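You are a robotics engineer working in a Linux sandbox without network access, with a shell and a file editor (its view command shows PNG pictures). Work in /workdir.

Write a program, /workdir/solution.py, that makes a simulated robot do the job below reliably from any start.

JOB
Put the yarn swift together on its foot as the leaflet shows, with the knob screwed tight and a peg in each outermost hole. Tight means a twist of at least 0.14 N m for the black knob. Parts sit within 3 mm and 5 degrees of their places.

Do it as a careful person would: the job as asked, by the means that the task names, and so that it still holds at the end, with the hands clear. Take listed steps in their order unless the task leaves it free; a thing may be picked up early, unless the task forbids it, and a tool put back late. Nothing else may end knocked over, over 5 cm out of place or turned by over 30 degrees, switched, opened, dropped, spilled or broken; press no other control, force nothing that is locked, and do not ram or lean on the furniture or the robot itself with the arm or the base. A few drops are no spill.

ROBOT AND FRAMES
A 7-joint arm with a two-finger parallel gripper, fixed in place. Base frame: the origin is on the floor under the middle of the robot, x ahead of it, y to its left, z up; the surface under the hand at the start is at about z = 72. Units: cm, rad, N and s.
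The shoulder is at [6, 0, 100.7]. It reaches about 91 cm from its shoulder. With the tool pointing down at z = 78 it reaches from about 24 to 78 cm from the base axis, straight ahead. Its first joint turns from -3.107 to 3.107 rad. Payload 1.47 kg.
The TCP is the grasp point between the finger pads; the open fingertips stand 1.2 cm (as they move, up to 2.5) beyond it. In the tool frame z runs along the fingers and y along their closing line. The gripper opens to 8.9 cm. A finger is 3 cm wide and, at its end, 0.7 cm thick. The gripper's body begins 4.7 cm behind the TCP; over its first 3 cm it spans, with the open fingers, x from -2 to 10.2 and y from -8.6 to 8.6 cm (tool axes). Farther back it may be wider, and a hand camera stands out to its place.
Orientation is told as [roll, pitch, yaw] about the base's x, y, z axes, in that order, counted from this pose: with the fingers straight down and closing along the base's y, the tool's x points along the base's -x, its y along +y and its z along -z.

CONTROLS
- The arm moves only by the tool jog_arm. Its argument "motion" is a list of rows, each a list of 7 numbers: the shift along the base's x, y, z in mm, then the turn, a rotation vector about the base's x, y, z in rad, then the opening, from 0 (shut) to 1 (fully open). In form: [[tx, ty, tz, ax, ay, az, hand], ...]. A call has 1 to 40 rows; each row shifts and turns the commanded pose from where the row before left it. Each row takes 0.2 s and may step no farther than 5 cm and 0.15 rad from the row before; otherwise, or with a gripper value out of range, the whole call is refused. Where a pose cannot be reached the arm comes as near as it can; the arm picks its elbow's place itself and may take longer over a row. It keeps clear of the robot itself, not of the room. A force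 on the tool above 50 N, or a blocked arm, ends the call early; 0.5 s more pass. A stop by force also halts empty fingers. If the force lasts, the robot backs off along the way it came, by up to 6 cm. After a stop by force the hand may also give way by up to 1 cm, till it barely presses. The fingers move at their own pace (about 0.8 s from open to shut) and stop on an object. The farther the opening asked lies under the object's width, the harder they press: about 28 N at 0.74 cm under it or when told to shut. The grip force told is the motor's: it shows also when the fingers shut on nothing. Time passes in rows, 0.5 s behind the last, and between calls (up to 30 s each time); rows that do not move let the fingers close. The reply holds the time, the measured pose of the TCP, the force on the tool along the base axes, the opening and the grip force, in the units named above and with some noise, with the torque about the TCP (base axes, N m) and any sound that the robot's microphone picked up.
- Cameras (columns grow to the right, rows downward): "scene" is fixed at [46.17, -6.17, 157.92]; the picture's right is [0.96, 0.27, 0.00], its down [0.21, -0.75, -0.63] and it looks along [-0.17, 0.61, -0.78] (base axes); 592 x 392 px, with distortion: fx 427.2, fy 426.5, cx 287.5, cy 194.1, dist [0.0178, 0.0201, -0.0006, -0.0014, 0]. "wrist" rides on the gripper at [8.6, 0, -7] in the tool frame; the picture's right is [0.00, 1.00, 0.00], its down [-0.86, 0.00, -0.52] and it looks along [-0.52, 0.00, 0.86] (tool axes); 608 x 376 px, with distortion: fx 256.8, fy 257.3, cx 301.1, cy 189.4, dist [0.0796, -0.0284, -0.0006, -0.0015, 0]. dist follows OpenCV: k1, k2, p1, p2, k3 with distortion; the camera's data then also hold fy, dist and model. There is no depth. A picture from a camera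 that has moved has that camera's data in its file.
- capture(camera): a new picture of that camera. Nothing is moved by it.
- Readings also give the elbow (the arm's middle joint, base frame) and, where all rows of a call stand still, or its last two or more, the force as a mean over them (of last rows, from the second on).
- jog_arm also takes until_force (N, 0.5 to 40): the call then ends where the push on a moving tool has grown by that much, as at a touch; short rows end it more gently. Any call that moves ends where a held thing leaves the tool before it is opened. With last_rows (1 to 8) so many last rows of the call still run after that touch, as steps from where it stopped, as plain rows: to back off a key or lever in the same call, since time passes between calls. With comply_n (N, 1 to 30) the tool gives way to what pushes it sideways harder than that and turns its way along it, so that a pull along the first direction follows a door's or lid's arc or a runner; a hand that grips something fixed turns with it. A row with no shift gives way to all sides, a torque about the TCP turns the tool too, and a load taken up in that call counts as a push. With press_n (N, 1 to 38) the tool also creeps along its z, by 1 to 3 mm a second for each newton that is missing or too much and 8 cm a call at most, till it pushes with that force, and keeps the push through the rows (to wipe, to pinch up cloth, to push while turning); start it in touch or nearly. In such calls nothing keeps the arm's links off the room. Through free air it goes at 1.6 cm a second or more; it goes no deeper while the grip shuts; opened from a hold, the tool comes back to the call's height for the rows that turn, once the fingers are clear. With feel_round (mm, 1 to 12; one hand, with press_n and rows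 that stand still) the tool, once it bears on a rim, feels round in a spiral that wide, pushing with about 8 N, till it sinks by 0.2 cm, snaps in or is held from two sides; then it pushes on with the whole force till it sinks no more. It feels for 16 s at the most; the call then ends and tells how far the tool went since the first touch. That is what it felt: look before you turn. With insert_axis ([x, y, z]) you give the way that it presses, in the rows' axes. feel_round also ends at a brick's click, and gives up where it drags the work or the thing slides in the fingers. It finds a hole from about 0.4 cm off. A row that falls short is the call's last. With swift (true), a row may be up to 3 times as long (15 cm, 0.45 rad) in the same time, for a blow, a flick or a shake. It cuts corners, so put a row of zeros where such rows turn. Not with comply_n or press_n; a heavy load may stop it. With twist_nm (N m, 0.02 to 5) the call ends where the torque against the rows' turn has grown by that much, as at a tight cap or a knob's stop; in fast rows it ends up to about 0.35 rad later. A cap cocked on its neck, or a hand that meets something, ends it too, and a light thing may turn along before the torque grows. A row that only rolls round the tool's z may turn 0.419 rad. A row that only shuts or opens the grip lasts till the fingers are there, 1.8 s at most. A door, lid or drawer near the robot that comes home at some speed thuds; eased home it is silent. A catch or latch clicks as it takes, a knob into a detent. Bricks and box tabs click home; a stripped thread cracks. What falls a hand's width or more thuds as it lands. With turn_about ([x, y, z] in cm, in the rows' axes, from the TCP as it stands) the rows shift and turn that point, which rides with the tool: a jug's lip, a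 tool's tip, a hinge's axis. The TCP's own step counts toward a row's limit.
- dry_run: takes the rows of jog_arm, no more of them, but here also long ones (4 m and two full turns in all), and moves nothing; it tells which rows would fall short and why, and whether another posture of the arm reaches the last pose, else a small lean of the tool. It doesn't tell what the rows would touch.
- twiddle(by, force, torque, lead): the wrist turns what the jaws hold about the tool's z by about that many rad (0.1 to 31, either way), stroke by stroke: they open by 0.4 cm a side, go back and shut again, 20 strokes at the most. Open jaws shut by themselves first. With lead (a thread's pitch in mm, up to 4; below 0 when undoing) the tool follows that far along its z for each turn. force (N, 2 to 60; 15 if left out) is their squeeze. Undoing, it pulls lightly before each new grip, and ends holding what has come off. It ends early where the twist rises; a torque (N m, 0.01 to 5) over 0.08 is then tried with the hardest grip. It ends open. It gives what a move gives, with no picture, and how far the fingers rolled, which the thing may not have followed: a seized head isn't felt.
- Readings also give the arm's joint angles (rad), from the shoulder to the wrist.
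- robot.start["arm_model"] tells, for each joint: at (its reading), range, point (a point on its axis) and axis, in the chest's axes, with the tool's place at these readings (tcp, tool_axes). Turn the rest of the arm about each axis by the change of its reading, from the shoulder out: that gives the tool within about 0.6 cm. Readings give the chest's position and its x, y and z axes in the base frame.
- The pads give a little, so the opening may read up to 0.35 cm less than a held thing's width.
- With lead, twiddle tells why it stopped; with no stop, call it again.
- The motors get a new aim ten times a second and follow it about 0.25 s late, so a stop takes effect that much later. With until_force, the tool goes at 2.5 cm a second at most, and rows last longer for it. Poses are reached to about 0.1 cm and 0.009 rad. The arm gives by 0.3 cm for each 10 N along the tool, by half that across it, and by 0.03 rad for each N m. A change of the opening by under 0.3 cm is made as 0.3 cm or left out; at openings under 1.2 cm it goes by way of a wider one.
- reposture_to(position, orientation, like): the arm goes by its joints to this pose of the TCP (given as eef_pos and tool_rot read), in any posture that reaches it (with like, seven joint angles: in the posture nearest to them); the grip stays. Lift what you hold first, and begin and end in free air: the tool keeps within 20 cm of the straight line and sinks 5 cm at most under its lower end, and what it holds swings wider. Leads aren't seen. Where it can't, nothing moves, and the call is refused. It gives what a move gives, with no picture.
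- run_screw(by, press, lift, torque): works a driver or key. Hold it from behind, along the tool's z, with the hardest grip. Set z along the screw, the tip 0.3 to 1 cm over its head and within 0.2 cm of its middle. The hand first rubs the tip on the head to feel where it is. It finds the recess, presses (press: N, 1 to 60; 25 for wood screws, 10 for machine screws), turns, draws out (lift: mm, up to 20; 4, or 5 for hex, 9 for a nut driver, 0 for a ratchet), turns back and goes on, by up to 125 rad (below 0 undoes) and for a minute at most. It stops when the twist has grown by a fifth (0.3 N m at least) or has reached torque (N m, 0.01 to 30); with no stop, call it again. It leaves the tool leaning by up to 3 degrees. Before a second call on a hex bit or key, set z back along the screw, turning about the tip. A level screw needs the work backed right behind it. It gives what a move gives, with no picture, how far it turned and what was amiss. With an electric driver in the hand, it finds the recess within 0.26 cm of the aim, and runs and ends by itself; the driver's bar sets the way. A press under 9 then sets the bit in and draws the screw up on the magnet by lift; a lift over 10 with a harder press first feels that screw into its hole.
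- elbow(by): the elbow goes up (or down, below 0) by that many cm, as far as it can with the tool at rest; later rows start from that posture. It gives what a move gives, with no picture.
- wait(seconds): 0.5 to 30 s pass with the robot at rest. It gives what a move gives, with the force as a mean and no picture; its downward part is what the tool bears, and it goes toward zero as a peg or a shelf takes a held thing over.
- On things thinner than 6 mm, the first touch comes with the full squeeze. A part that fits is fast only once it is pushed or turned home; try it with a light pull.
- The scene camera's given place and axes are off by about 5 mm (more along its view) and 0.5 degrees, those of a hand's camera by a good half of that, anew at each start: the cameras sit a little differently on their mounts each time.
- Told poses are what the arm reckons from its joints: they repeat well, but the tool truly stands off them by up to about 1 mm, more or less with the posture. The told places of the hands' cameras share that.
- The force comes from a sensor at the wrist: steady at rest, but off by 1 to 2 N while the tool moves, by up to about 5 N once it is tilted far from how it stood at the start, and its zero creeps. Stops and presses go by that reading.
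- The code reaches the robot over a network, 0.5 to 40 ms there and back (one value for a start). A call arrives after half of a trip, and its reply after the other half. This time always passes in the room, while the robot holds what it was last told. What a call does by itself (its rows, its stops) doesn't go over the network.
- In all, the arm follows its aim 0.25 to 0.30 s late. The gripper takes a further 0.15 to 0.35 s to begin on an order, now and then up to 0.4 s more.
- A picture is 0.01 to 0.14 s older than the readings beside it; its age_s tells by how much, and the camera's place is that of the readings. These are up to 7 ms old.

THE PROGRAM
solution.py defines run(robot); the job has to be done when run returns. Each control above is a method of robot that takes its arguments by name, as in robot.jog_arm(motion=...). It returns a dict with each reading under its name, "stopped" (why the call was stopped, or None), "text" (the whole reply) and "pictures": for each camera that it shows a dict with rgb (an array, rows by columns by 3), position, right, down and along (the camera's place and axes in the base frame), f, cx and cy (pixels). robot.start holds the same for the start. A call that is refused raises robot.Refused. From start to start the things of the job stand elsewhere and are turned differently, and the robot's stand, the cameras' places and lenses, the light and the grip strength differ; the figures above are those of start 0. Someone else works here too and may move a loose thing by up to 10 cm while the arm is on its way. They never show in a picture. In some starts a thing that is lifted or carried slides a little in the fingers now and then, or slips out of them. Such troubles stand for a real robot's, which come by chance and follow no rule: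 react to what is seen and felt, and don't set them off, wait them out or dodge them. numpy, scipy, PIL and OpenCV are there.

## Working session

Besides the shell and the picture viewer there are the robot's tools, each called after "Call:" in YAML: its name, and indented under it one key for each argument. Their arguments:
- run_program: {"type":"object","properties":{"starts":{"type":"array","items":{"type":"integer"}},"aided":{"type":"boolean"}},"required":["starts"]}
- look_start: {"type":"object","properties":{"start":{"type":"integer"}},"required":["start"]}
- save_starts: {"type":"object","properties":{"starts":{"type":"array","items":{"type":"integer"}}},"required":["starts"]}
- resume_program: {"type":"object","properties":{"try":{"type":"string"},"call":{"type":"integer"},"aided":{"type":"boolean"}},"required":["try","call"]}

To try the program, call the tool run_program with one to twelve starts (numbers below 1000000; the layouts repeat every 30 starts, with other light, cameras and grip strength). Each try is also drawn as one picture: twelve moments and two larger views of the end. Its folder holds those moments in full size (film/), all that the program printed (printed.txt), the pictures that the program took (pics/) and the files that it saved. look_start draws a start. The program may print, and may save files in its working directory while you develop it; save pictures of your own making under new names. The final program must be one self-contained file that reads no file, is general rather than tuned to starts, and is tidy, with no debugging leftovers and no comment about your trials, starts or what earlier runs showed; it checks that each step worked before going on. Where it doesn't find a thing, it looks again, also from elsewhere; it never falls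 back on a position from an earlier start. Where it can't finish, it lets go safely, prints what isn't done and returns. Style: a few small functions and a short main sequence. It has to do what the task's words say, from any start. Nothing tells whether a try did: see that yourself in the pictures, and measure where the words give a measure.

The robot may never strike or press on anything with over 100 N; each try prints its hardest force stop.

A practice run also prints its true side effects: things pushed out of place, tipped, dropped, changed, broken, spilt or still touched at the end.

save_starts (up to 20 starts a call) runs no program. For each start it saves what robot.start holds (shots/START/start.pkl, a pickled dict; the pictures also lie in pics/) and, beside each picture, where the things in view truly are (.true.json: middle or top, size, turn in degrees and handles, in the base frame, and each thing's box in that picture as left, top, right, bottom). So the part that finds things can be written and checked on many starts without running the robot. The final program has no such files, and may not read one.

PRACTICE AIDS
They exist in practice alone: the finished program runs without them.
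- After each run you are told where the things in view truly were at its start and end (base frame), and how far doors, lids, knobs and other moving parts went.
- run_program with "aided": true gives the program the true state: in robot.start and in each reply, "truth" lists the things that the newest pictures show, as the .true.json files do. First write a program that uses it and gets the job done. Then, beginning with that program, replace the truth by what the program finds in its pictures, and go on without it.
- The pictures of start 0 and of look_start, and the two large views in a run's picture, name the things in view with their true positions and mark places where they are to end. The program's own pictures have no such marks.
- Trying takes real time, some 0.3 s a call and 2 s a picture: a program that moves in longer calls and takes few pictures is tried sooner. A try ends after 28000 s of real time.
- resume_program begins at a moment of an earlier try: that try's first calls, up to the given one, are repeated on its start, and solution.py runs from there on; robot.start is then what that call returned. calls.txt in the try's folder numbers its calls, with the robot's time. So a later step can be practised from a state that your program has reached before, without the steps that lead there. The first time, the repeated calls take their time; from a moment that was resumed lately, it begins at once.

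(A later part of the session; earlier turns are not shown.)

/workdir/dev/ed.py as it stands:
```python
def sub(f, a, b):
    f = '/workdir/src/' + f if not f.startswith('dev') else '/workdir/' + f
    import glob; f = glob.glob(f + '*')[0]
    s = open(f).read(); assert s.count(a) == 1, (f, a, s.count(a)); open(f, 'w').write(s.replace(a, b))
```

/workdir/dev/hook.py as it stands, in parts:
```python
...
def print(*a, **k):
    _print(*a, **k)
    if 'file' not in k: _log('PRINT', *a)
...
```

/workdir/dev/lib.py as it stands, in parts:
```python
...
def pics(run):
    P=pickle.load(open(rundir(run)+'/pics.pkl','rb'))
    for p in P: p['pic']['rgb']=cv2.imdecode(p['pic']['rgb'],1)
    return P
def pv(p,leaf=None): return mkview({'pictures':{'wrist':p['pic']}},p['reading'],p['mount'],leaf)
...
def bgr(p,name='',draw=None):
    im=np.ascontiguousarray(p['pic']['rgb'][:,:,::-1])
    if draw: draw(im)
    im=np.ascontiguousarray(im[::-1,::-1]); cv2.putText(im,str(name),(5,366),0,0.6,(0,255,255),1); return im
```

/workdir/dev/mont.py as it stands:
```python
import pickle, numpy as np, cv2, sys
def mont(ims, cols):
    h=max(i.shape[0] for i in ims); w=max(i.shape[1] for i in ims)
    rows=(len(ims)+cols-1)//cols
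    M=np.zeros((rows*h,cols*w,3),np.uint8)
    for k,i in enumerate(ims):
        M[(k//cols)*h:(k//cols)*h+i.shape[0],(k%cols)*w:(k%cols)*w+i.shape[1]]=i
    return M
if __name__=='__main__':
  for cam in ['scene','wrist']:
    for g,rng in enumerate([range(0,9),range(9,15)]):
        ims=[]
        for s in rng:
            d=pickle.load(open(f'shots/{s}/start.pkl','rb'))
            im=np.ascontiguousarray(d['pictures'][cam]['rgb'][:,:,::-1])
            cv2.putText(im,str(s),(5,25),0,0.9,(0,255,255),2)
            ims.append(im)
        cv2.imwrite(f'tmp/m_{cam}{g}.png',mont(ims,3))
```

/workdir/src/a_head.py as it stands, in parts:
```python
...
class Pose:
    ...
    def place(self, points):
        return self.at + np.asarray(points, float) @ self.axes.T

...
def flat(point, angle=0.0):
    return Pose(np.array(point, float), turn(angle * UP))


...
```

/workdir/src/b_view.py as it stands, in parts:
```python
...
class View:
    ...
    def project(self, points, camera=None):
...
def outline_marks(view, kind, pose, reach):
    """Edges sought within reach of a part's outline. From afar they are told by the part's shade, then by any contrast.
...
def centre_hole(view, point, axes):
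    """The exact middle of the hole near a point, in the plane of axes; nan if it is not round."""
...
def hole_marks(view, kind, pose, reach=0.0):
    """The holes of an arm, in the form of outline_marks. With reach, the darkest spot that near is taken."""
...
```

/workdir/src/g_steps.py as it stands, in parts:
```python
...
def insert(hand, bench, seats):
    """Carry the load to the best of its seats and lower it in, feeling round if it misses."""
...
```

```bash
cd /workdir
cat > dev/l.sh <<'EOF'
#!/bin/bash
# dev/l.sh RUN FROM-PATTERN [lines]
sed -n "/$2/,\$p" /workdir/runs/$1/log.txt | grep -v 'measure foot\|find_cross' | sed 's/stopped in row [0-9]*: //; s/  */ /g; s/jog_arm //' | cut -c1-${W:-170} | head -${3:-60}
EOF
chmod +x dev/l.sh; for s in 1 8 12; do echo == $s; dev/l.sh 025_start$s '^pick peg' 34 | grep -v 'views 2\|sight'; done
```

```text
== 1
pick peg
 [154] pic 44 [55.29, 47.58, 92.51] [-0.002, 0.597, -2.793]
 [156] pic 45 [60.16, 34.45, 92.46] [-0.002, 0.597, -2.793]
 [158] pic 46 [57.69, 40.88, 86.91] [0.009, 0.606, -2.791]
 measure peg [58.15 41.12 72.5 ] ang 0.0 tilt 0.0 moved [-0. 0.01 0. ] share 1.00 views 1 | err [-0.05 0.02 0. ] truetilt 0
 [159] t=534.7 [57.68, 41.07, 82.47] F [-0.2, -0.3, -0.2] w 2.81 
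insert
 [163] pic 47 [37.8, 66.65, 92.02] [-0.002, 0.599, -2.065]
 measure peg [38.11 67.08 82.04] ang -118.3 tilt 0.6 moved [ 0.09 0. -0. ] share 0.88 views 1 | err [-0.05 0.09 0.04] truetilt 1
 measure cross [41.29 51.36 77.73] ang 101.8 tilt 0.5 moved [-0.01 -0.02 0.03] share 0.74 views 1 | err [-0.01 0.15 0.03] truetilt 0
 [168] t=550.7 [37.68, 66.68, 88.18] F [0.1, 0.0, -0.2] w 1.71 
 let_go peg [37.97 67.21 78.2 ] F [0.1, 0.0, -0.2]
survey peg
 [172] pic 48 [23.73, 60.6, 106.01] [0.004, -0.005, -0.791]
 [174] pic 49 [40.53, 54.8, 105.98] [-0.002, 0.126, -2.355]
 [176] pic 50 [51.85, 36.51, 106.03] [0.0, -0.009, 2.356]
 measure cross [41.34 51.28 77.7 ] ang 102.2 tilt 0.2 moved [ 0.02 -0.02 0. ] share 0.77 views 3 | err [ 0.04 -0.02 0. ] truetilt 0
 measure peg [37.88 67.1 78.01] ang -117.8 tilt 0.7 moved [-0.04 -0.02 0.05] share 0.96 views 3 | err [ 0.02 -0.01 0.01] truetilt 0
 is_seated True
pick peg
 [178] pic 51 [57.47, 44.32, 92.58] [-0.001, 0.004, -2.621]
 [180] pic 52 [64.31, 32.32, 92.58] [-0.001, 0.002, -2.621]
 [182] pic 53 [60.88, 38.54, 87.1] [0.002, 0.002, -2.44]
 measure peg [60.88 38.44 72.5 ] ang 0.0 tilt 0.0 moved [ 0.01 -0.02 0. ] share 0.77 views 1 | err [-0.02 0.04 0. ] truetilt 0
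 [183] t=583.8 [60.89, 38.49, 82.63] F [-0.3, 0.0, 0.0] w 2.77 
insert
 [187] pic 54 [44.75, 35.43, 92.19] [0.002, -0.002, -2.405]
 measure peg [44.79 35.36 82.07] ang -137.8 tilt 0.6 moved [ 0.04 -0.04 0.02] share 0.87 views 1 | err [-0.06 -0.02 0.07] truetilt 1
 measure cross [41.41 51.25 77.74] ang 101.8 tilt 1.0 moved [-0.01 0.05 0.04] share 0.71 views 1 | err [ 0.11 -0.06 0.04] truetilt 0
 [192] t=598.8 [44.91, 35.32, 87.8] F [-0.3, 0.3, 0.9] w 1.71 
 let_go peg [44.81 35.44 77.68] F [-0.3, 0.3, 0.9]
== 8
pick peg
 [127] pic 37 [59.08, 43.82, 92.58] [-0.003, 0.097, -3.136]
 [129] pic 38 [59.0, 29.85, 92.65] [0.002, 0.101, 3.138]
 [131] pic 39 [58.98, 36.76, 87.04] [0.003, 0.101, 3.138]
 measure peg [59.08 36.81 72.5 ] ang 0.0 tilt 0.0 moved [ 0. -0. 0.] share 0.99 views 1 | err [-0.02 -0.09 0. ] truetilt 0
 [132] t=441.3 [59.04, 36.8, 82.57] F [0.0, 0.2, 0.0] w 2.81 
insert
 [136] pic 40 [35.22, 59.06, 92.02] [-0.002, 0.103, -2.052]
 measure peg [35.22 59.19 81.92] ang -117.6 tilt 0.6 moved [-0.02 0.05 -0.03] share 0.97 views 1 | err [ 0.03 -0.06 -0.08] truetilt 0
 measure cross [41.32 44.2 77.73] ang 112.2 tilt 0.5 moved [-0.01 -0.01 0.03] share 0.70 views 1 | err [-0.07 -0.01 0.02] truetilt 0
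 [141] t=457.4 [35.3, 59.07, 88.17] F [-0.2, 0.2, -0.1] w 1.72 
 let_go peg [35.31 59.12 78.07] F [-0.2, 0.2, -0.1]
survey peg
 [145] pic 41 [24.84, 56.25, 106.02] [-0.005, -0.005, -0.834]
 [147] pic 42 [40.8, 47.65, 105.97] [0.002, 0.126, -2.405]
 [149] pic 43 [51.17, 28.79, 105.99] [0.0, -0.002, 2.312]
 measure cross [41.31 44.12 77.71] ang 112.2 tilt 0.2 moved [0.02 0.03 0.01] share 0.79 views 3 | err [-0.09 -0.08 0.01] truetilt 0
 measure peg [35.22 59.08 77.99] ang -117.8 tilt 0.2 moved [ 0.04 -0.03 0.03] share 0.97 views 3 | err [-0.06 -0.11 -0.01] truetilt 0
 is_seated True
pick peg
 [151] pic 44 [58.28, 40.02, 92.62] [0.0, -0.004, -2.618]
 [153] pic 45 [65.19, 27.91, 92.56] [0.0, 0.005, -2.616]
 [155] pic 46 [61.78, 34.08, 87.14] [-0.002, -0.004, -2.618]
 measure peg [61.73 34.06 72.5 ] ang 0.0 tilt 0.0 moved [-0. 0. 0.] share 0.87 views 1 | err [ 0.03 -0.04 0. ] truetilt 0
 [156] t=490.6 [61.78, 34.06, 82.64] F [0.1, 0.2, 0.2] w 2.81 
insert
 [160] pic 47 [47.52, 29.23, 92.14] [0.002, 0.004, -2.581]
 measure peg [47.45 29.19 82. ] ang -147.9 tilt 0.2 moved [-0.03 0.01 0. ] share 0.82 views 1 | err [-0.05 -0.03 0. ] truetilt 0
 measure cross [41.47 43.97 77.75] ang 111.5 tilt 0.9 moved [-0.02 0.03 0.05] share 0.59 views 1 | err [ 0.07 -0.24 0.05] truetilt 0
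 [165] t=504.4 [47.67, 28.83, 88.77] F [0.1, 0.2, 1.5] w 1.72 TOUCH 
 [167] pic 48 [47.49, 28.72, 91.91] [-0.011, 0.002, -2.59]
== 12
pick peg
 [149] pic 40 [50.08, 40.11, 92.43] [-0.002, 0.499, -2.098]
 [151] pic 41 [62.14, 33.08, 92.53] [-0.002, 0.499, -2.098]
 [153] pic 42 [56.16, 36.91, 87.06] [0.0, 0.3, -2.444]
 measure peg [56.32 37.04 72.5 ] ang 0.0 tilt 0.0 moved [0.01 0.01 0. ] share 0.91 views 1 | err [-0.08 -0.06 0. ] truetilt 0
 [154] t=501.3 [56.12, 36.84, 82.59] F [-0.3, 0.0, 0.1] w 2.76 
insert
 [158] pic 43 [35.23, 63.4, 92.21] [-0.007, 0.302, -1.939]
 measure peg [35.3 63.72 82.12] ang -111.0 tilt 0.6 moved [0.03 0.03 0. ] share 0.97 views 1 | err [ 0. -0.03 0.02] truetilt 0
 measure cross [37.79 47.73 77.74] ang 99.0 tilt 0.2 moved [ 0.01 -0.01 0.04] share 0.71 views 1 | err [-0.11 -0.06 0.04] truetilt 0
 [163] t=518.2 [35.12, 63.65, 88.09] F [-0.2, 0.0, 0.1] w 1.72 
 let_go peg [35.21 63.79 78. ] F [-0.2, 0.0, 0.1]
survey peg
 [167] pic 44 [20.97, 59.11, 106.01] [0.004, 0.0, -0.797]
 [169] pic 45 [37.05, 51.3, 105.97] [-0.002, 0.121, -2.366]
 [171] pic 46 [48.07, 32.68, 105.96] [-0.002, 0.0, 2.342]
 measure cross [37.79 47.67 77.76] ang 99.1 tilt 0.2 moved [0.08 0.03 0.06] share 0.77 views 3 | err [-0.1 -0.12 0.06] truetilt 0
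 measure peg [35.18 63.67 78.07] ang -110.9 tilt 0.3 moved [-0.06 -0.01 0.05] share 0.95 views 3 | err [-0.03 -0.12 0.07] truetilt 0
 is_seated True
pick peg
 [173] pic 47 [49.62, 45.4, 92.58] [0.003, -0.004, -2.44]
 [175] pic 48 [58.69, 34.75, 92.67] [-0.002, 0.002, -2.448]
 [177] pic 49 [54.25, 40.13, 87.06] [-0.001, 0.001, -2.442]
 measure peg [54.21 40.18 72.5 ] ang 0.0 tilt 0.0 moved [-0. 0.01 0. ] share 0.81 views 1 | err [ 0.01 -0.02 0. ] truetilt 0
 [178] t=551.6 [54.23, 40.18, 82.56] F [-0.1, 0.2, -0.2] w 2.76 
insert
 [182] pic 50 [40.4, 31.68, 92.14] [0.002, -0.002, -2.461]
 measure peg [40.39 31.73 82.08] ang -141.0 tilt 0.4 moved [-0.01 0.08 0.02] share 0.94 views 1 | err [-0.03 0.01 -0.02] truetilt 0
 measure cross [37.87 47.63 77.71] ang 98.5 tilt 1.6 moved [0.02 0.05 0.01] share 0.64 views 1 | err [-0.02 -0.2 0.01] truetilt 0
 [187] t=567.1 [40.48, 31.3, 87.73] F [-0.2, -0.1, 0.3] w 1.72 
 let_go peg [40.37 31.57 77.67] F [-0.2, -0.1, 0.3]
```

```bash
cd /workdir && cat > dev/v2.py <<'EOF'
from lib import *
ims=[]
for a in sys.argv[1:]:
    run,i=a.split(':'); P=pics('runs/'+run)
    for k in i.split(','): ims.append(bgr(P[int(k)],run[4:]+':'+k))
cv2.imwrite('/workdir/tmp/a.png',mont(ims,3 if len(ims)>4 else 2))
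EOF
python dev/v2.py 025_start1:54 025_start8:47 025_start12:50,43; for s in 1 8 12; do echo == $s; tail -n 400 runs/025_start$s/log.txt | grep -n 'let_go peg' | head -3; done; dev/l.sh 025_start8 'pic 47' 40 | grep -v 'views 2\|sight'
```

```text
== 1
168:    let_go peg [37.97 67.21 78.2 ] F [0.1, 0.0, -0.2]
192:    let_go peg [44.81 35.44 77.68] F [-0.3, 0.3, 0.9]
== 8
139:    let_go peg [35.31 59.12 78.07] F [-0.2, 0.2, -0.1]
188:    let_go peg [47.22 28.86 77.98] F [0.0, 0.4, -0.1]
== 12
156:    let_go peg [35.21 63.79 78.  ] F [-0.2, 0.0, 0.1]
180:    let_go peg [40.37 31.57 77.67] F [-0.2, -0.1, 0.3]
 [160] pic 47 [47.52, 29.23, 92.14] [0.002, 0.004, -2.581]
 measure peg [47.45 29.19 82. ] ang -147.9 tilt 0.2 moved [-0.03 0.01 0. ] share 0.82 views 1 | err [-0.05 -0.03 0. ] truetilt 0
 measure cross [41.47 43.97 77.75] ang 111.5 tilt 0.9 moved [-0.02 0.03 0.05] share 0.59 views 1 | err [ 0.07 -0.24 0.05] truetilt 0
 [165] t=504.4 [47.67, 28.83, 88.77] F [0.1, 0.2, 1.5] w 1.72 TOUCH 
 [167] pic 48 [47.49, 28.72, 91.91] [-0.011, 0.002, -2.59]
 measure peg [47.3 28.8 81.76] ang -148.4 tilt 1.0 moved [-0.03 0.02 -0.02] share 0.84 views 1 | err [-0.04 -0.06 0.06] truetilt 1
 measure cross [41.48 43.96 77.73] ang 110.5 tilt 1.7 moved [-0.01 0.03 0.03] share 0.52 views 1 | err [ 0.09 -0.27 0.03] truetilt 0
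 [172] t=513.4 [47.35, 28.54, 88.76] F [0.4, 0.3, 1.6] w 1.72 TOUCH 
 [174] pic 49 [47.35, 28.42, 91.66] [-0.025, 0.007, -2.611]
 measure peg [47.09 28.62 81.5 ] ang -149.6 tilt 1.9 moved [-0.04 -0.04 -0.01] share 0.85 views 1 | err [-0.03 -0.03 -0. ] truetilt 2
 measure cross [41.46 43.98 77.76] ang 111.2 tilt 1.4 moved [-0.02 0.02 0.06] share 0.49 views 1 | err [ 0.08 -0.22 0.06] truetilt 0
 [176] t=519.4 [47.67, 28.93, 88.75] F [0.4, 0.1, 1.9] w 1.72 TOUCH 
 [178] pic 50 [47.73, 28.99, 92.04] [-0.002, -0.016, -2.597]
 measure peg [47.36 28.83 81.9 ] ang -148.8 tilt 1.3 moved [-0.03 -0.03 0.01] share 0.89 views 1 | err [-0.12 -0.05 -0.01] truetilt 2
 measure cross [41.45 43.96 77.75] ang 110.8 tilt 1.5 moved [-0.02 0.02 0.05] share 0.46 views 1 | err [ 0.07 -0.24 0.05] truetilt 0
 [183] t=528.8 [47.71, 28.74, 88.72] F [0.1, 0.4, 2.0] w 1.72 TOUCH 
 [185] pic 51 [47.6, 28.83, 91.99] [-0.009, -0.014, -2.606]
 measure peg [47.21 28.76 81.81] ang -149.3 tilt 1.6 moved [-0. 0.01 -0.03] share 0.89 views 1 | err [-0.05 -0.05 0.01] truetilt 2
 measure cross [41.48 43.94 77.75] ang 110.7 tilt 1.8 moved [-0.02 0.02 0.05] share 0.46 views 1 | err [ 0.1 -0.26 0.05] truetilt 0
 [190] t=538.3 [47.94, 28.88, 88.77] F [0.0, 0.1, 1.7] w 1.72 TOUCH 
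 [192] pic 52 [47.68, 28.85, 92.03] [-0.005, -0.023, -2.606]
 measure peg [47.23 28.68 81.84] ang -149.3 tilt 2.1 moved [-0. -0.02 -0.01] share 0.87 views 1 | err [ 0. -0.08 -0.06] truetilt 2
 measure cross [41.51 43.98 77.75] ang 110.0 tilt 1.8 moved [-0.01 0.02 0.05] share 0.43 views 1 | err [ 0.14 -0.22 0.05] truetilt 0
 [197] t=548.8 [47.59, 28.93, 88.17] F [0.0, 0.4, -0.1] w 1.69 
 let_go peg [47.22 28.86 77.98] F [0.0, 0.4, -0.1]
survey peg
 [200] t=557.2 [24.9, 56.17, 105.93] F [-0.4, 0.6, -0.3] w 8.84 ['heard: thud'] 
 [201] pic 53 [24.9, 56.17, 105.93] [0.0, 0.004, -0.834]
 [203] pic 54 [40.73, 47.65, 106.04] [0.002, 0.113, -2.401]
 [205] pic 55 [51.22, 28.76, 105.96] [-0.002, 0.002, 2.311]
 measure cross [41.27 44.14 77.69] ang 79.9 tilt 1.6 moved [-0.03 0.03 -0.01] share 0.59 views 3 | err [-0.01 -0.07 -0.01] truetilt 0
 measure peg [38.43 28.17 78.62] ang 179.9 tilt 1.3 moved [-0.02 -0.02 0.61] share 0.06 views 3 | err [-9.07 -0.66 10.52] truetilt 93
 is_seated False
 [207] pic 56 [21.28, 59.53, 106.0] [0.0, -0.005, -0.836]
 [209] pic 57 [37.13, 51.01, 106.01] [0.0, 0.122, -2.401]
 [211] pic 58 [47.44, 32.13, 105.98] [0.003, -0.002, 2.305]
 measure cross [41.29 44.12 77.71] ang 80.0 tilt 2.1 moved [-0.03 0.02 0.01] share 0.58 views 3 | err [ 0.03 -0.08 0.01] truetilt 0
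 measure peg [38.49 28.16 78.27] ang 180.0 tilt 2.2 moved [ 0.01 -0.02 0.25] share 0.07 views 3 | err [-8.93 -0.68 10.16] truetilt 93
 is_seated False
```

View /workdir/tmp/a.png

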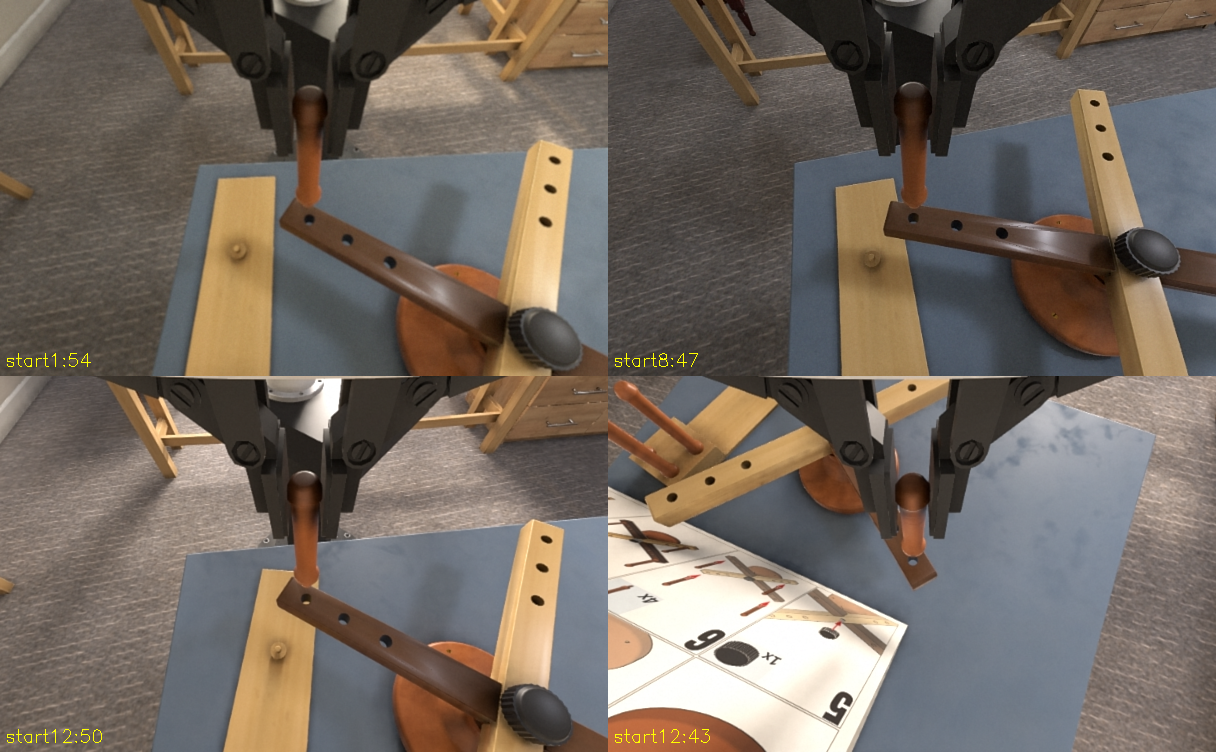

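```bash
cd /workdir && cat > tmp/t.py <<'EOF'
import sys; sys.path.insert(0,'dev')
from lib import *
ims=[]
for run,i,c,a in (('025_start8',47,[41.39,44.2,77.7],112.2),('025_start12',50,[37.87,47.78,77.7],99.1),('025_start1',54,[41.32,51.3,77.7],102.2)):
    p=pics('runs/'+run)[i]; v=pv(p); cr=flat(c,np.radians(a))
    print(run,'mount',p['mount'][:3],np.degrees(p['mount'][3:]),[(t['name'],t['centre'],t['yaw'],t['tilt']) for t in p['truth'] if 'arm' in t['name']])
    hm=hole_marks(v,'cross',cr)[::4]
    for m in hm:
        px=v.project(cr.place(m[:3])); print(m[:2],px,m[5:7]-px, centre_hole(v,cr.place(m[:3]),cr.axes)-cr.place(m[:3]))
    im=np.ascontiguousarray(p['pic']['rgb'][:,:,::-1]); im=cv2.resize(im,None,fx=2,fy=2,interpolation=cv2.INTER_CUBIC)
    m=outline_marks(v,'cross',cr,0.8); px=v.project(cr.place(m[:,:3]))
    for q,f in zip(px,m[:,5:7]):
        cv2.circle(im,tuple(np.round(2*q+.5).astype(int)),1,(0,255,0),-1)
        if np.isfinite(f[0]): cv2.circle(im,tuple(np.round(2*f+.5).astype(int)),1,(0,0,255),-1)
    ims.append(im[::-1,::-1][120:,480:])
cv2.imwrite('tmp/a.png',np.hstack(ims[:2]))
EOF
python tmp/t.py
```

```text
025_start8 mount [-0.08 -0.05  0.42] [ 0.08 -0.02 -0.17] [('dark swift arm', [41.4, 44.2, 78.6], 22.0, 0), ('pale swift arm', [41.4, 44.2, 78.6], -68.0, 0)]
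[-16.2  -0. ] [301.23 155.78] [0.71 1.64] [-0.09 -0.13  0.  ]
[-12.7  -0. ] [257.98 148.6 ] [0.58 1.55] [-0.09 -0.1   0.  ]
[-9.2 -0. ] [212.68 140.94] [nan nan] [nan nan nan]
[0.  9.2] [106.73 218.52] [0.79 0.34] [-0.01 -0.07  0.  ]
[ 0.  12.7] [113.77 247.02] [0.92 0.36] [-0.   -0.08  0.  ]
[ 0.  16.2] [119.73 271.92] [0.86 0.24] [ 0.01 -0.08  0.  ]
025_start12 mount [-0.14  0.07 -0.58] [-0.19  0.11  0.19] [('dark swift arm', [37.9, 47.8, 78.6], 9.0, 0), ('pale swift arm', [37.9, 47.8, 78.6], 99.0, 0)]
[-16.2  -0. ] [300.77 152.7 ] [0.33 0.76] [-0.04 -0.07  0.  ]
[-12.7  -0. ] [263.18 132.6 ] [ 0.34 -0.17] [ 0.03 -0.01  0.  ]
[-9.2 -0. ] [221.41 110.12] [0.05 0.19] [-0.01 -0.01  0.  ]
[0.  9.2] [ 69.78 150.4 ] [0.09 0.62] [-0.05 -0.02  0.  ]
[ 0.  12.7] [ 65.3  182.98] [-0.08  0.58] [-0.07 -0.01  0.  ]
[ 0.  16.2] [ 61.18 211.44] [-0.26  0.6 ] [-0.09 -0.    0.  ]
025_start1 mount [ 0.07 -0.13 -0.28] [ 0.03  0.33 -0.11] [('dark swift arm', [41.3, 51.3, 78.6], 13.0, 0), ('pale swift arm', [41.3, 51.3, 78.6], -78.0, 0)]
[-16.2  -0. ] [297.72 157.08] [ 0.25 -0.64] [0.06 0.02 0.  ]
[-12.7  -0. ] [259.72 136.72] [ 0.31 -1.14] [0.09 0.04 0.  ]
[-9.2 -0. ] [217.36 113.9 ] [-0.34 -0.48] [0.01 0.04 0.  ]
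[0.  9.2] [ 62.42 153.69] [-0.53 -0.11] [-0.02  0.03  0.  ]
[ 0.  12.7] [ 57.77 186.6 ] [-0.7  -0.08] [-0.03  0.04  0.  ]
[ 0.  16.2] [ 53.52 215.36] [-0.88 -0.23] [-0.02  0.06  0.  ]
```

View /workdir/tmp/a.png

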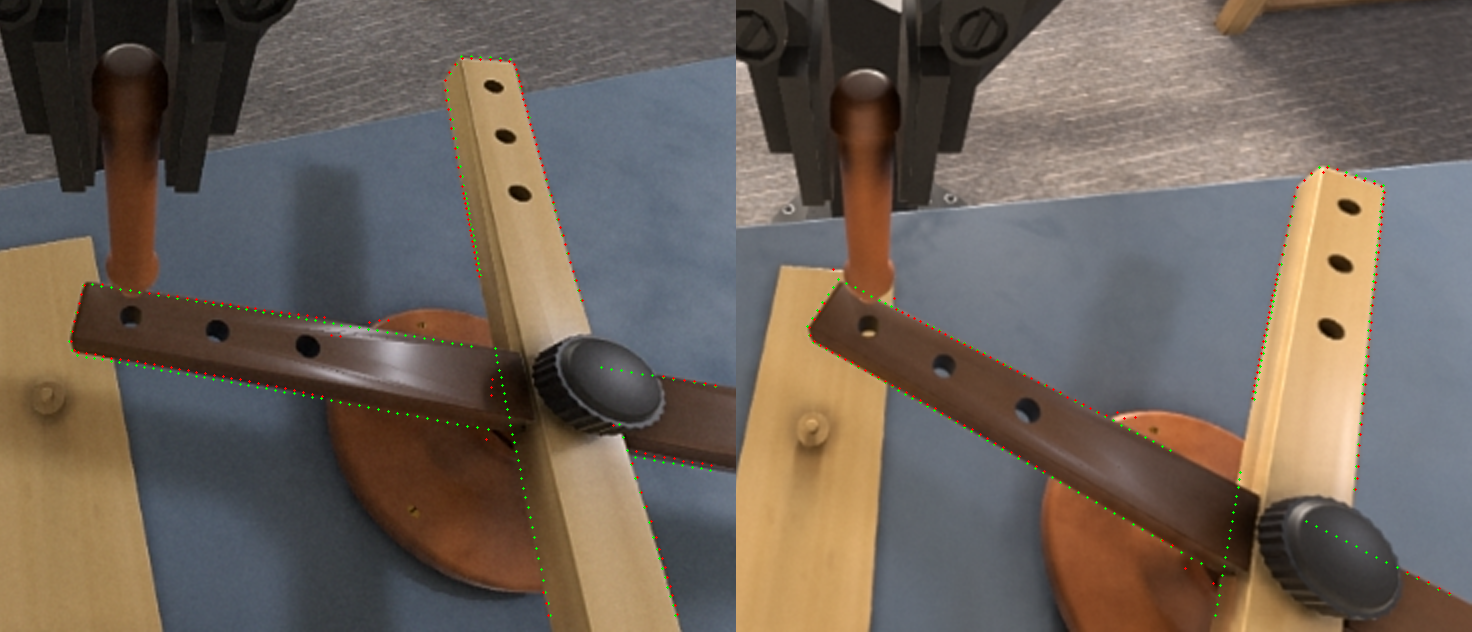

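```bash
cd /workdir && dev/l.sh 025_start10 '^pick pale' 36 | grep -v 'views 2\|sight'; echo ==== 11;  dev/l.sh 025_start11 '^pick pale' 30 | grep -v 'views 2\|sight'
```

```text
pick pale
 [90] pic 29 [22.58, 63.74, 84.75] [0.004, 0.007, -2.498]
 [92] pic 30 [31.03, 52.57, 84.73] [-0.006, -0.002, -2.499]
 [94] pic 31 [26.8, 58.22, 79.21] [0.005, 0.0, -2.499]
 measure pale [29.38 60.12 72. ] ang -143.2 tilt 0.0 moved [-0.01 0.01 0. ] share 0.87 views 1 | err [-0.02 0.02 0. ] truetilt 0
 [95] t=222.7 [26.78, 58.22, 74.76] F [0.4, 0.1, 0.1] w 4.24 
insert
 [99] pic 32 [45.48, 36.28, 84.71] [-0.008, -0.023, -2.869]
 measure pale [48.45 37.13 81.85] ang -164.6 tilt 1.8 moved [-0.05 -0.02 -0. ] share 0.27 views 1 | err [-0.02 -0.07 0.35] truetilt 4
 measure dark [48.45 37.15 77.68] ang 105.4 tilt 0.7 moved [ 0.03 0.02 -0.02] share 0.79 views 1 | err [-0.04 -0.05 -0.02] truetilt 0
 [103] t=236.7 [45.39, 36.32, 81.8] F [0.5, 0.0, -1.0] w 2.6 TOUCH 
 [104] t=254.8 [45.37, 36.36, 80.86] F [-0.5, -1.0, 3.1] w 2.6 [0.0, 0.02, -0.06]
 [105] t=256.0 [45.35, 36.35, 80.86] F [-0.2, -0.6, 1.9] w 2.6 TOUCH 
 [106] t=272.7 [45.32, 36.39, 80.79] F [0.2, 0.7, 2.3] w 2.6 [-0.01, 0.04, -0.07]
 [107] t=273.7 [45.3, 36.37, 80.8] F [0.0, -0.3, 1.4] w 2.6 TOUCH 
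 [108] t=290.5 [45.29, 36.44, 80.75] F [-0.9, -0.7, 4.0] w 2.6 [-0.02, 0.07, -0.05]
 [110] pic 33 [45.38, 36.23, 84.53] [-0.005, -0.014, -2.85]
 measure pale [48.5 37.22 81.68] ang -163.3 tilt 1.3 moved [ 0.09 0.07 -0.02] share 0.49 views 1 | err [0.12 0.02 0.28] truetilt 1
 measure dark [48.4 37.13 77.69] ang 104.4 tilt 0.4 moved [-0.04 -0.02 -0.01] share 0.79 views 1 | err [-0.01 0.02 -0.01] truetilt 0
 [115] t=298.9 [45.23, 36.26, 82.21] F [1.9, 0.4, -1.7] w 2.6 TOUCH 
 [117] pic 34 [44.99, 36.22, 84.73] [0.005, 0.017, -2.89]
 measure pale [48.23 37.08 81.96] ang -165.6 tilt 0.4 moved [-0.01 0. -0.02] share 0.52 views 1 | err [0.12 0.09 0.16] truetilt 1
 measure dark [48.42 37.13 77.69] ang 104.4 tilt 0.4 moved [-0.05 -0.02 -0.01] share 0.78 views 1 | err [ 0.01 0.03 -0.01] truetilt 0
 [119] t=303.2 [45.03, 36.22, 82.86] F [-0.1, -0.4, 0.3] w 2.6 TOUCH 
 [121] pic 35 [45.14, 36.21, 84.57] [0.003, 0.011, -2.891]
 measure pale [48.31 37.08 81.76] ang -165.6 tilt 0.2 moved [-0.05 0.01 -0.02] share 0.54 views 1 | err [0.01 0.08 0.16] truetilt 0
 measure dark [48.38 37.13 77.7 ] ang 104.5 tilt 0.4 moved [-0.04 -0.02 -0. ] share 0.77 views 1 | err [-0.03 0.03 -0. ] truetilt 0
 [126] t=310.8 [45.11, 36.11, 82.83] F [-0.3, -0.5, 0.3] w 2.6 TOUCH 
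 [128] pic 36 [45.12, 36.23, 84.71] [0.0, 0.021, -2.89]
 measure pale [48.3 37.09 81.93] ang -165.6 tilt 0.5 moved [-0.01 -0.03 -0.01] share 0.36 views 1 | err [-0.01 -0.02 0.23] truetilt 1
 measure dark [48.39 37.11 77.7 ] ang 104.5 tilt 0.4 moved [-0.04 -0.02 -0. ] share 0.77 views 1 | err [-0.01 0.01 -0. ] truetilt 0
 [133] t=318.3 [45.38, 36.09, 82.87] F [-0.2, -0.2, 0.2] w 2.6 TOUCH 
 [135] pic 37 [45.13, 36.25, 84.67] [0.001, 0.019, -2.89]
 measure pale [48.3 37.09 81.87] ang -165.6 tilt 0.4 moved [-0. -0.01 -0.01] share 0.35 views 1 | err [-0. -0.01 0.17] truetilt 1
 measure dark [48.39 37.12 77.71] ang 104.5 tilt 0.4 moved [-0.05 -0.02 0.01] share 0.77 views 1 | err [-0.01 0.02 0.01] truetilt 0
==== 11
pick pale
 [139] pic 31 [11.26, 69.97, 84.75] [0.003, 0.004, -2.4]
 [141] pic 32 [21.13, 63.98, 84.77] [0.0, -0.005, -2.396]
 [143] pic 33 [16.31, 69.09, 79.19] [0.002, -0.005, -2.396]
 measure pale [18.7 71.24 72. ] ang 42.6 tilt 0.0 moved [-0.02 -0.04 0. ] share 0.90 views 1 | err [-0.1 -0.06 0. ] truetilt 0
 [144] t=386.6 [16.35, 69.09, 74.73] F [0.2, 0.1, -0.4] w 4.15 
insert
 [148] pic 34 [32.13, 42.06, 84.75] [0.002, -0.016, -2.351]
 measure pale [34.33 44.3 81.96] ang -134.7 tilt 1.3 moved [-0.04 -0.02 0.01] share 0.49 views 1 | err [-0.05 0.01 -0.04] truetilt 1
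 measure dark [34.27 44.16 77.71] ang 135.2 tilt 0.7 moved [ 0.02 -0.01 0.01] share 0.73 views 1 | err [-0.03 -0.03 0.01] truetilt 0
 [153] t=401.3 [32.07, 41.92, 82.5] F [0.0, 0.3, -1.3] w 2.58 TOUCH 
 [155] pic 35 [32.0, 41.96, 84.69] [0.009, -0.005, -2.351]
 measure pale [34.26 44.21 81.95] ang -134.8 tilt 0.8 moved [0.02 0.01 0.01] share 0.49 views 1 | err [-0.04 0.02 0.05] truetilt 1
 measure dark [34.28 44.17 77.71] ang 135.2 tilt 0.8 moved [ 0.01 -0.01 0.01] share 0.73 views 1 | err [-0.01 -0.02 0.01] truetilt 0
 [160] t=409.1 [31.98, 42.0, 82.53] F [0.0, 0.4, -1.4] w 2.58 TOUCH 
 [162] pic 36 [32.02, 41.91, 84.68] [0.009, -0.01, -2.353]
 measure pale [34.26 44.18 81.93] ang -134.8 tilt 1.0 moved [-0.02 0.04 0.01] share 0.48 views 1 | err [-0.04 -0. -0.07] truetilt 1
 measure dark [34.3 44.19 77.7 ] ang 135.3 tilt 0.8 moved [ 0.02 -0.01 -0. ] share 0.71 views 1 | err [ 0.01 0. -0. ] truetilt 0
 [167] t=417.1 [31.99, 41.78, 82.46] F [0.2, 0.6, -1.8] w 2.58 TOUCH 
 [169] pic 37 [32.04, 41.91, 84.73] [0.012, -0.009, -2.344]
 measure pale [34.27 44.19 82. ] ang -134.3 tilt 1.0 moved [ 0. -0.01 0.01] share 0.49 views 1 | err [-0.03 0. -0. ] truetilt 1
 measure dark [34.28 44.17 77.72] ang 135.3 tilt 0.8 moved [ 0.02 -0.01 0.02] share 0.73 views 1 | err [-0.02 -0.01 0.02] truetilt 0
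 [174] t=425.0 [32.09, 41.83, 82.59] F [-0.8, 0.6, -0.7] w 2.58 TOUCH 
 [176] pic 38 [32.13, 41.93, 84.65] [0.005, -0.005, -2.354]
 measure pale [34.35 44.2 81.93] ang -134.8 tilt 0.6 moved [-0.03 -0.01 0.01] share 0.52 views 1 | err [-0.05 0.01 0.03] truetilt 1
 measure dark [34.26 44.17 77.7 ] ang 135.3 tilt 0.8 moved [ 0.01 -0.01 -0. ] share 0.73 views 1 | err [-0.04 -0.01 -0. ] truetilt 0
 [181] t=432.9 [32.18, 41.93, 82.58] F [-0.5, -0.3, -0.8] w 2.58 TOUCH 
 [183] pic 39 [32.03, 41.96, 84.62] [0.014, -0.011, -2.353]
 measure pale [34.29 44.22 81.89] ang -134.8 tilt 1.1 moved [0.03 0.02 0.01] share 0.49 views 1 | err [-0.01 0.04 -0.01] truetilt 1
```

```bash
cd /workdir && for s in 0 2 3 6; do echo ==== $s; grep -n 'heard\|PRINT\|let_go peg\|is_seated False\|TOUCH' runs/025_start$s/log.txt | sed 's/stopped in row [0-9]*: //; s/  */ /g; s/jog_arm //' | awk '/w 1\.[67]|heard|PRINT|peg|False/' | cut -c1-150; done
```

```text
==== 0
140: let_go peg [27.02 63.66 78.11] F [0.6, 0.1, -0.1]
164: let_go peg [34.6 31.86 77.87] F [0.4, 0.1, -0.2]
188: let_go peg [14.95 43.8 78.12] F [0.6, 0.5, 0.0]
212: let_go peg [46.49 51.72 78.21] F [0.8, 0.0, -0.1]
222:PRINT done
==== 2
159: let_go peg [31.56 62.73 78.06] F [0.8, 0.3, -0.3]
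183: let_go peg [44.15 32.71 77.99] F [0.4, 0.3, -0.1]
206: [216] t=587.6 [22.83, 41.37, 88.77] F [0.5, 0.2, 1.7] w 1.72 TOUCH 
212: let_go peg [22.8 41.42 78.27] F [0.4, 0.7, 0.2]
236: let_go peg [52.65 54.32 77.9 ] F [0.2, 0.2, 0.3]
246:PRINT done
==== 3
104:PRINT the knob has moved; looking again
157: let_go peg [40.19 51.05 78.32] F [0.2, -0.3, 0.6]
181: let_go peg [56.96 23.24 78.35] F [0.4, -0.5, 0.6]
205: let_go peg [34.49 28.81 77.85] F [0.2, -0.4, 0.9]
229: let_go peg [62.39 45.49 77.8 ] F [0.5, -0.5, 1.1]
230: [224] t=631.0 [62.41, 45.38, 87.85] F [0.6, -0.4, 0.7] w 2.77 ['heard: thud'] 
231: [225] t=632.9 [62.36, 45.39, 91.84] F [0.4, -0.3, 0.6] w 2.77 ['heard: thud, thud'] 
240: is_seated False
250:PRINT done
==== 6
80:PRINT a part slipped out of the fingers; looking again
191: let_go peg [49.13 52.38 77.99] F [-0.1, -0.4, 0.5]
215: let_go peg [26.57 29.01 78.14] F [0.2, -0.4, -0.2]
239: let_go peg [26.16 52.14 78.34] F [0.6, -0.7, 0.5]
240: [243] t=708.1 [26.23, 52.1, 88.51] F [0.0, -0.3, 0.2] w 2.85 ['heard: thud'] 
241: [244] t=710.0 [26.23, 52.14, 92.45] F [0.2, -0.2, 0.3] w 2.85 ['heard: thud, thud, thud'] 
243: [245] t=714.2 [20.26, 51.17, 106.06] F [0.2, -0.3, 0.2] w 8.88 ['heard: thud'] 
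251: is_seated False
260: is_seated False
269: is_seated False
278: is_seated False
280:PRINT Not done: not found: peg
```

```bash
cd /workdir && cat > dev/tr.py <<'EOF'
from lib import *
P=pics('runs/'+sys.argv[1]); name=sys.argv[2]; a,b=int(sys.argv[3]),int(sys.argv[4])
for i,p in enumerate(P):
    if a<=i<=b: print(i,p['n'],*[f"{t['centre']} t{t['tilt']} y{t['yaw']:.0f};" for t in p['truth'] if name in t['name'] and 'yaw' in t and 'board' not in t['name']])
EOF
python dev/tr.py 025_start0 peg 38 70 | cut -c1-170;  dev/l.sh 025_start6 'pick' 400 | grep -B16 -A12 'slipped' | grep -v sight
```

```text
38 130 [53.5, 37.2, 77.5] t0 y-49; [51.0, 40.1, 77.5] t0 y-49; [50.6, 34.7, 77.5] t0 y-49; [48.1, 37.6, 77.5] t0 y-49;
39 132 [53.5, 37.2, 77.5] t0 y-49; [51.0, 40.1, 77.5] t0 y-49; [50.6, 34.7, 77.5] t0 y-49; [48.1, 37.6, 77.5] t0 y-49;
40 137 [53.5, 37.2, 77.5] t0 y-49; [51.0, 40.1, 77.5] t0 y-49; [27.0, 63.5, 86.9] t0 y-66; [48.1, 37.6, 77.5] t0 y-49;
41 146 [53.5, 37.2, 77.5] t0 y-49; [51.0, 40.1, 77.5] t0 y-49; [27.0, 63.5, 83.0] t0 y-65; [48.1, 37.6, 77.5] t0 y-49;
42 148 [53.5, 37.2, 77.5] t0 y-49; [51.0, 40.1, 77.5] t0 y-49; [27.0, 63.5, 83.0] t0 y-65; [48.1, 37.6, 77.5] t0 y-49;
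43 150 [53.5, 37.2, 77.5] t0 y-49; [51.0, 40.1, 77.5] t0 y-49; [27.0, 63.5, 83.0] t0 y-65; [48.1, 37.6, 77.5] t0 y-49;
44 152 [53.5, 37.2, 77.5] t0 y-49; [51.0, 40.1, 77.5] t0 y-49; [27.0, 63.5, 83.0] t0 y-65; [48.1, 37.6, 77.5] t0 y-49;
45 154 [53.5, 37.2, 77.5] t0 y-49; [51.0, 40.1, 77.5] t0 y-49; [27.0, 63.5, 83.0] t0 y-65; [48.1, 37.6, 77.5] t0 y-49;
46 156 [53.5, 37.2, 77.5] t0 y-49; [51.0, 40.1, 77.5] t0 y-49; [27.0, 63.5, 83.0] t0 y-65; [48.1, 37.6, 77.5] t0 y-49;
47 161 [53.5, 37.2, 77.5] t0 y-49; [51.0, 40.1, 77.5] t0 y-49; [27.0, 63.5, 83.0] t0 y-65; [34.5, 31.9, 86.8] t1 y-46;
48 170 [53.5, 37.2, 77.5] t0 y-49; [51.0, 40.1, 77.5] t0 y-49; [35.0, 32.4, 72.9] t90 y84; [34.5, 32.0, 83.0] t0 y-46;
49 172 [53.5, 37.2, 77.5] t0 y-49; [51.0, 40.1, 77.5] t0 y-49; [35.0, 32.4, 72.9] t90 y84; [34.5, 32.0, 83.0] t0 y-46;
50 174 [53.5, 37.2, 77.5] t0 y-49; [51.0, 40.1, 77.5] t0 y-49; [35.0, 32.4, 72.9] t90 y84; [34.5, 32.0, 83.0] t0 y-46;
51 176 [53.5, 37.2, 77.5] t0 y-49; [51.0, 40.1, 77.5] t0 y-49; [35.0, 32.4, 72.9] t90 y84; [34.5, 32.0, 83.0] t0 y-46;
52 178 [53.5, 37.2, 77.5] t0 y-49; [51.0, 40.1, 77.5] t0 y-49; [35.0, 32.4, 72.9] t90 y84; [34.5, 32.0, 83.0] t0 y-46;
53 180 [53.5, 37.2, 77.5] t0 y-49; [51.0, 40.1, 77.5] t0 y-49; [35.0, 32.4, 72.9] t90 y84; [34.5, 32.0, 83.0] t0 y-46;
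54 185 [15.1, 43.8, 86.9] t1 y54; [51.0, 40.1, 77.5] t0 y-49; [35.0, 32.4, 72.9] t90 y84; [34.5, 32.0, 83.0] t0 y-46;
55 194 [15.0, 43.8, 83.0] t0 y55; [51.0, 40.1, 77.5] t0 y-49; [35.0, 32.4, 72.9] t90 y84; [34.6, 32.0, 83.0] t0 y-46;
56 196 [15.0, 43.8, 83.0] t0 y55; [51.0, 40.1, 77.5] t0 y-49; [35.0, 32.4, 72.9] t90 y84; [34.6, 32.0, 83.0] t0 y-46;
57 198 [15.0, 43.8, 83.0] t0 y55; [51.0, 40.1, 77.5] t0 y-49; [35.0, 32.4, 72.9] t90 y84; [34.6, 32.0, 83.0] t0 y-46;
58 200 [15.0, 43.8, 83.0] t0 y55; [51.0, 40.1, 77.5] t0 y-49; [35.0, 32.4, 72.9] t90 y84; [34.6, 32.0, 83.0] t0 y-46;
59 202 [15.0, 43.8, 83.0] t0 y55; [51.0, 40.1, 77.5] t0 y-49; [35.0, 32.4, 72.9] t90 y84; [34.6, 32.0, 83.0] t0 y-46;
60 204 [15.0, 43.8, 83.0] t0 y55; [51.0, 40.1, 77.5] t0 y-49; [35.0, 32.4, 72.9] t90 y84; [34.6, 32.0, 83.0] t0 y-46;
61 209 [15.0, 43.8, 83.0] t0 y55; [46.5, 51.5, 87.0] t1 y-35; [35.0, 32.4, 72.9] t90 y84; [34.6, 32.0, 83.0] t0 y-46;
62 218 [15.0, 43.8, 83.0] t0 y55; [46.5, 51.6, 83.0] t0 y-35; [35.0, 32.4, 72.9] t90 y84; [34.6, 32.0, 83.0] t0 y-46;
63 220 [15.0, 43.8, 83.0] t0 y55; [46.5, 51.6, 83.0] t0 y-35; [35.0, 32.4, 72.9] t90 y84; [34.6, 32.0, 83.0] t0 y-46;
64 222 [15.0, 43.8, 83.0] t0 y55; [46.5, 51.6, 83.0] t0 y-35; [35.0, 32.4, 72.9] t90 y84; [34.6, 32.0, 83.0] t0 y-46;
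 [69] pic 22 [48.96, 26.31, 105.94] [-0.005, 0.002, 2.403]
 measure dark [37.81 40.72 77.73] ang 135.2 tilt 0.4 moved [0.03 0.02 0.03] share 0.60 views 3 | err [0.01 0.13 0.03] truetilt 0
 measure dark [37.84 40.72 77.79] ang -44.7 tilt 0.1 moved [ 0.03 -0. 0.06] share 0.58 views 3 | err [0.04 0.12 0.09] truetilt 0
 is_seated True
pick pale
 [71] pic 23 [16.5, 66.7, 84.73] [0.003, -0.002, -2.311]
 [73] pic 24 [26.79, 57.23, 84.78] [0.002, 0.0, -2.318]
 measure pale [23.81 64.31 72. ] ang 47.5 tilt 0.0 moved [-0.01 -0.01 0. ] share 0.88 views 2 | err [0.01 0.01 0. ] truetilt 0
 [75] pic 25 [21.67, 62.03, 79.23] [0.002, 0.0, -2.311]
 measure pale [23.81 64.3 72. ] ang 47.5 tilt 0.0 moved [-0. -0.01 0. ] share 0.85 views 1 | err [ 0.01 -0. 0. ] truetilt 0
 [76] t=177.4 [21.64, 61.83, 74.7] F [0.0, -0.3, -0.6] w 4.19 
insert
 [79] t=182.1 [21.02, 61.04, 84.66] F [0.3, 0.2, -0.4] w 0.0 the held thing left the tool 
PRINT a part slipped out of the fingers; looking again
survey
 [81] pic 26 [20.31, 51.23, 105.97] [0.004, 0.002, -0.74]
 [83] pic 27 [36.8, 44.24, 106.04] [0.002, 0.119, -2.311]
 [85] pic 28 [49.05, 26.35, 106.0] [-0.005, 0.004, 2.401]
 measure dark [37.8 40.71 77.7 ] ang 135.3 tilt 0.4 moved [ 0.03 0.02 -0. ] share 0.58 views 3 | err [ 0.01 0.12 -0. ] truetilt 0
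pick pale
 [87] pic 29 [16.16, 66.6, 84.69] [-0.001, -0.004, -2.306]
 [89] pic 30 [26.61, 57.19, 84.71] [-0.003, -0.004, -2.306]
 measure pale [23.53 64.25 72. ] ang 48.0 tilt 0.0 moved [ 0. -0.02 0. ] share 0.89 views 2 | err [0.03 0.05 0. ] truetilt 0
```

```bash
cd /workdir && dev/l.sh 025_start0 'pic 47' 14; python dev/v2.py 025_start0:47,48,49,50; ls runs/025_start0/film
```

```text
 [161] pic 47 [34.5, 32.0, 91.96] [0.005, 0.002, -2.388]
 measure peg [34.59 31.92 81.8 ] ang -136.8 tilt 0.9 moved [ 0.06 -0.04 -0.03] share 0.86 views 1 | err [0.05 0.09 0. ] truetilt 1
 measure cross [30.91 47.63 77.71] ang 13.1 tilt 0.8 moved [-0.01 0.03 0.01] share 0.66 views 1 | err [ 0.1 -0.08 0.01] truetilt 0
 [166] t=595.0 [34.5, 31.7, 88.03] F [0.4, 0.1, -0.2] w 1.63 
 let_go peg [34.6 31.86 77.87] F [0.4, 0.1, -0.2]
survey peg
 [170] pic 48 [13.25, 58.32, 105.93] [-0.002, 0.0, -0.738]
 [172] pic 49 [29.93, 51.28, 106.08] [0.002, 0.124, -2.306]
 [174] pic 50 [41.88, 33.46, 105.9] [-0.003, -0.002, 2.403]
 measure cross [30.73 47.72 77.6 ] ang 13.8 tilt 0.3 moved [-0. -0.02 -0.1 ] share 0.75 views 3 | err [ 0.04 0.02 -0.1 ] truetilt 0
 measure peg [34.56 31.96 77.88] ang -136.2 tilt 0.3 moved [-0.03 -0.02 0.02] share 1.00 views 3 | err [ 0.04 -0.05 -0.12] truetilt 0
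 is_seated True
 sight peg [51.02 40.06 72.5 ] [ 0.02 -0.04 0. ] ; [53.49 37.16 72.5 ] [-0.01 -0.04 0. ] ;
pick peg
00_0s.png
01_21s.png
02_57s.png
03_78s.png
04_108s.png
05_127s.png
06_192s.png
07_225s.png
08_341s.png
09_497s.png
10_619s.png
11_710s.png
```

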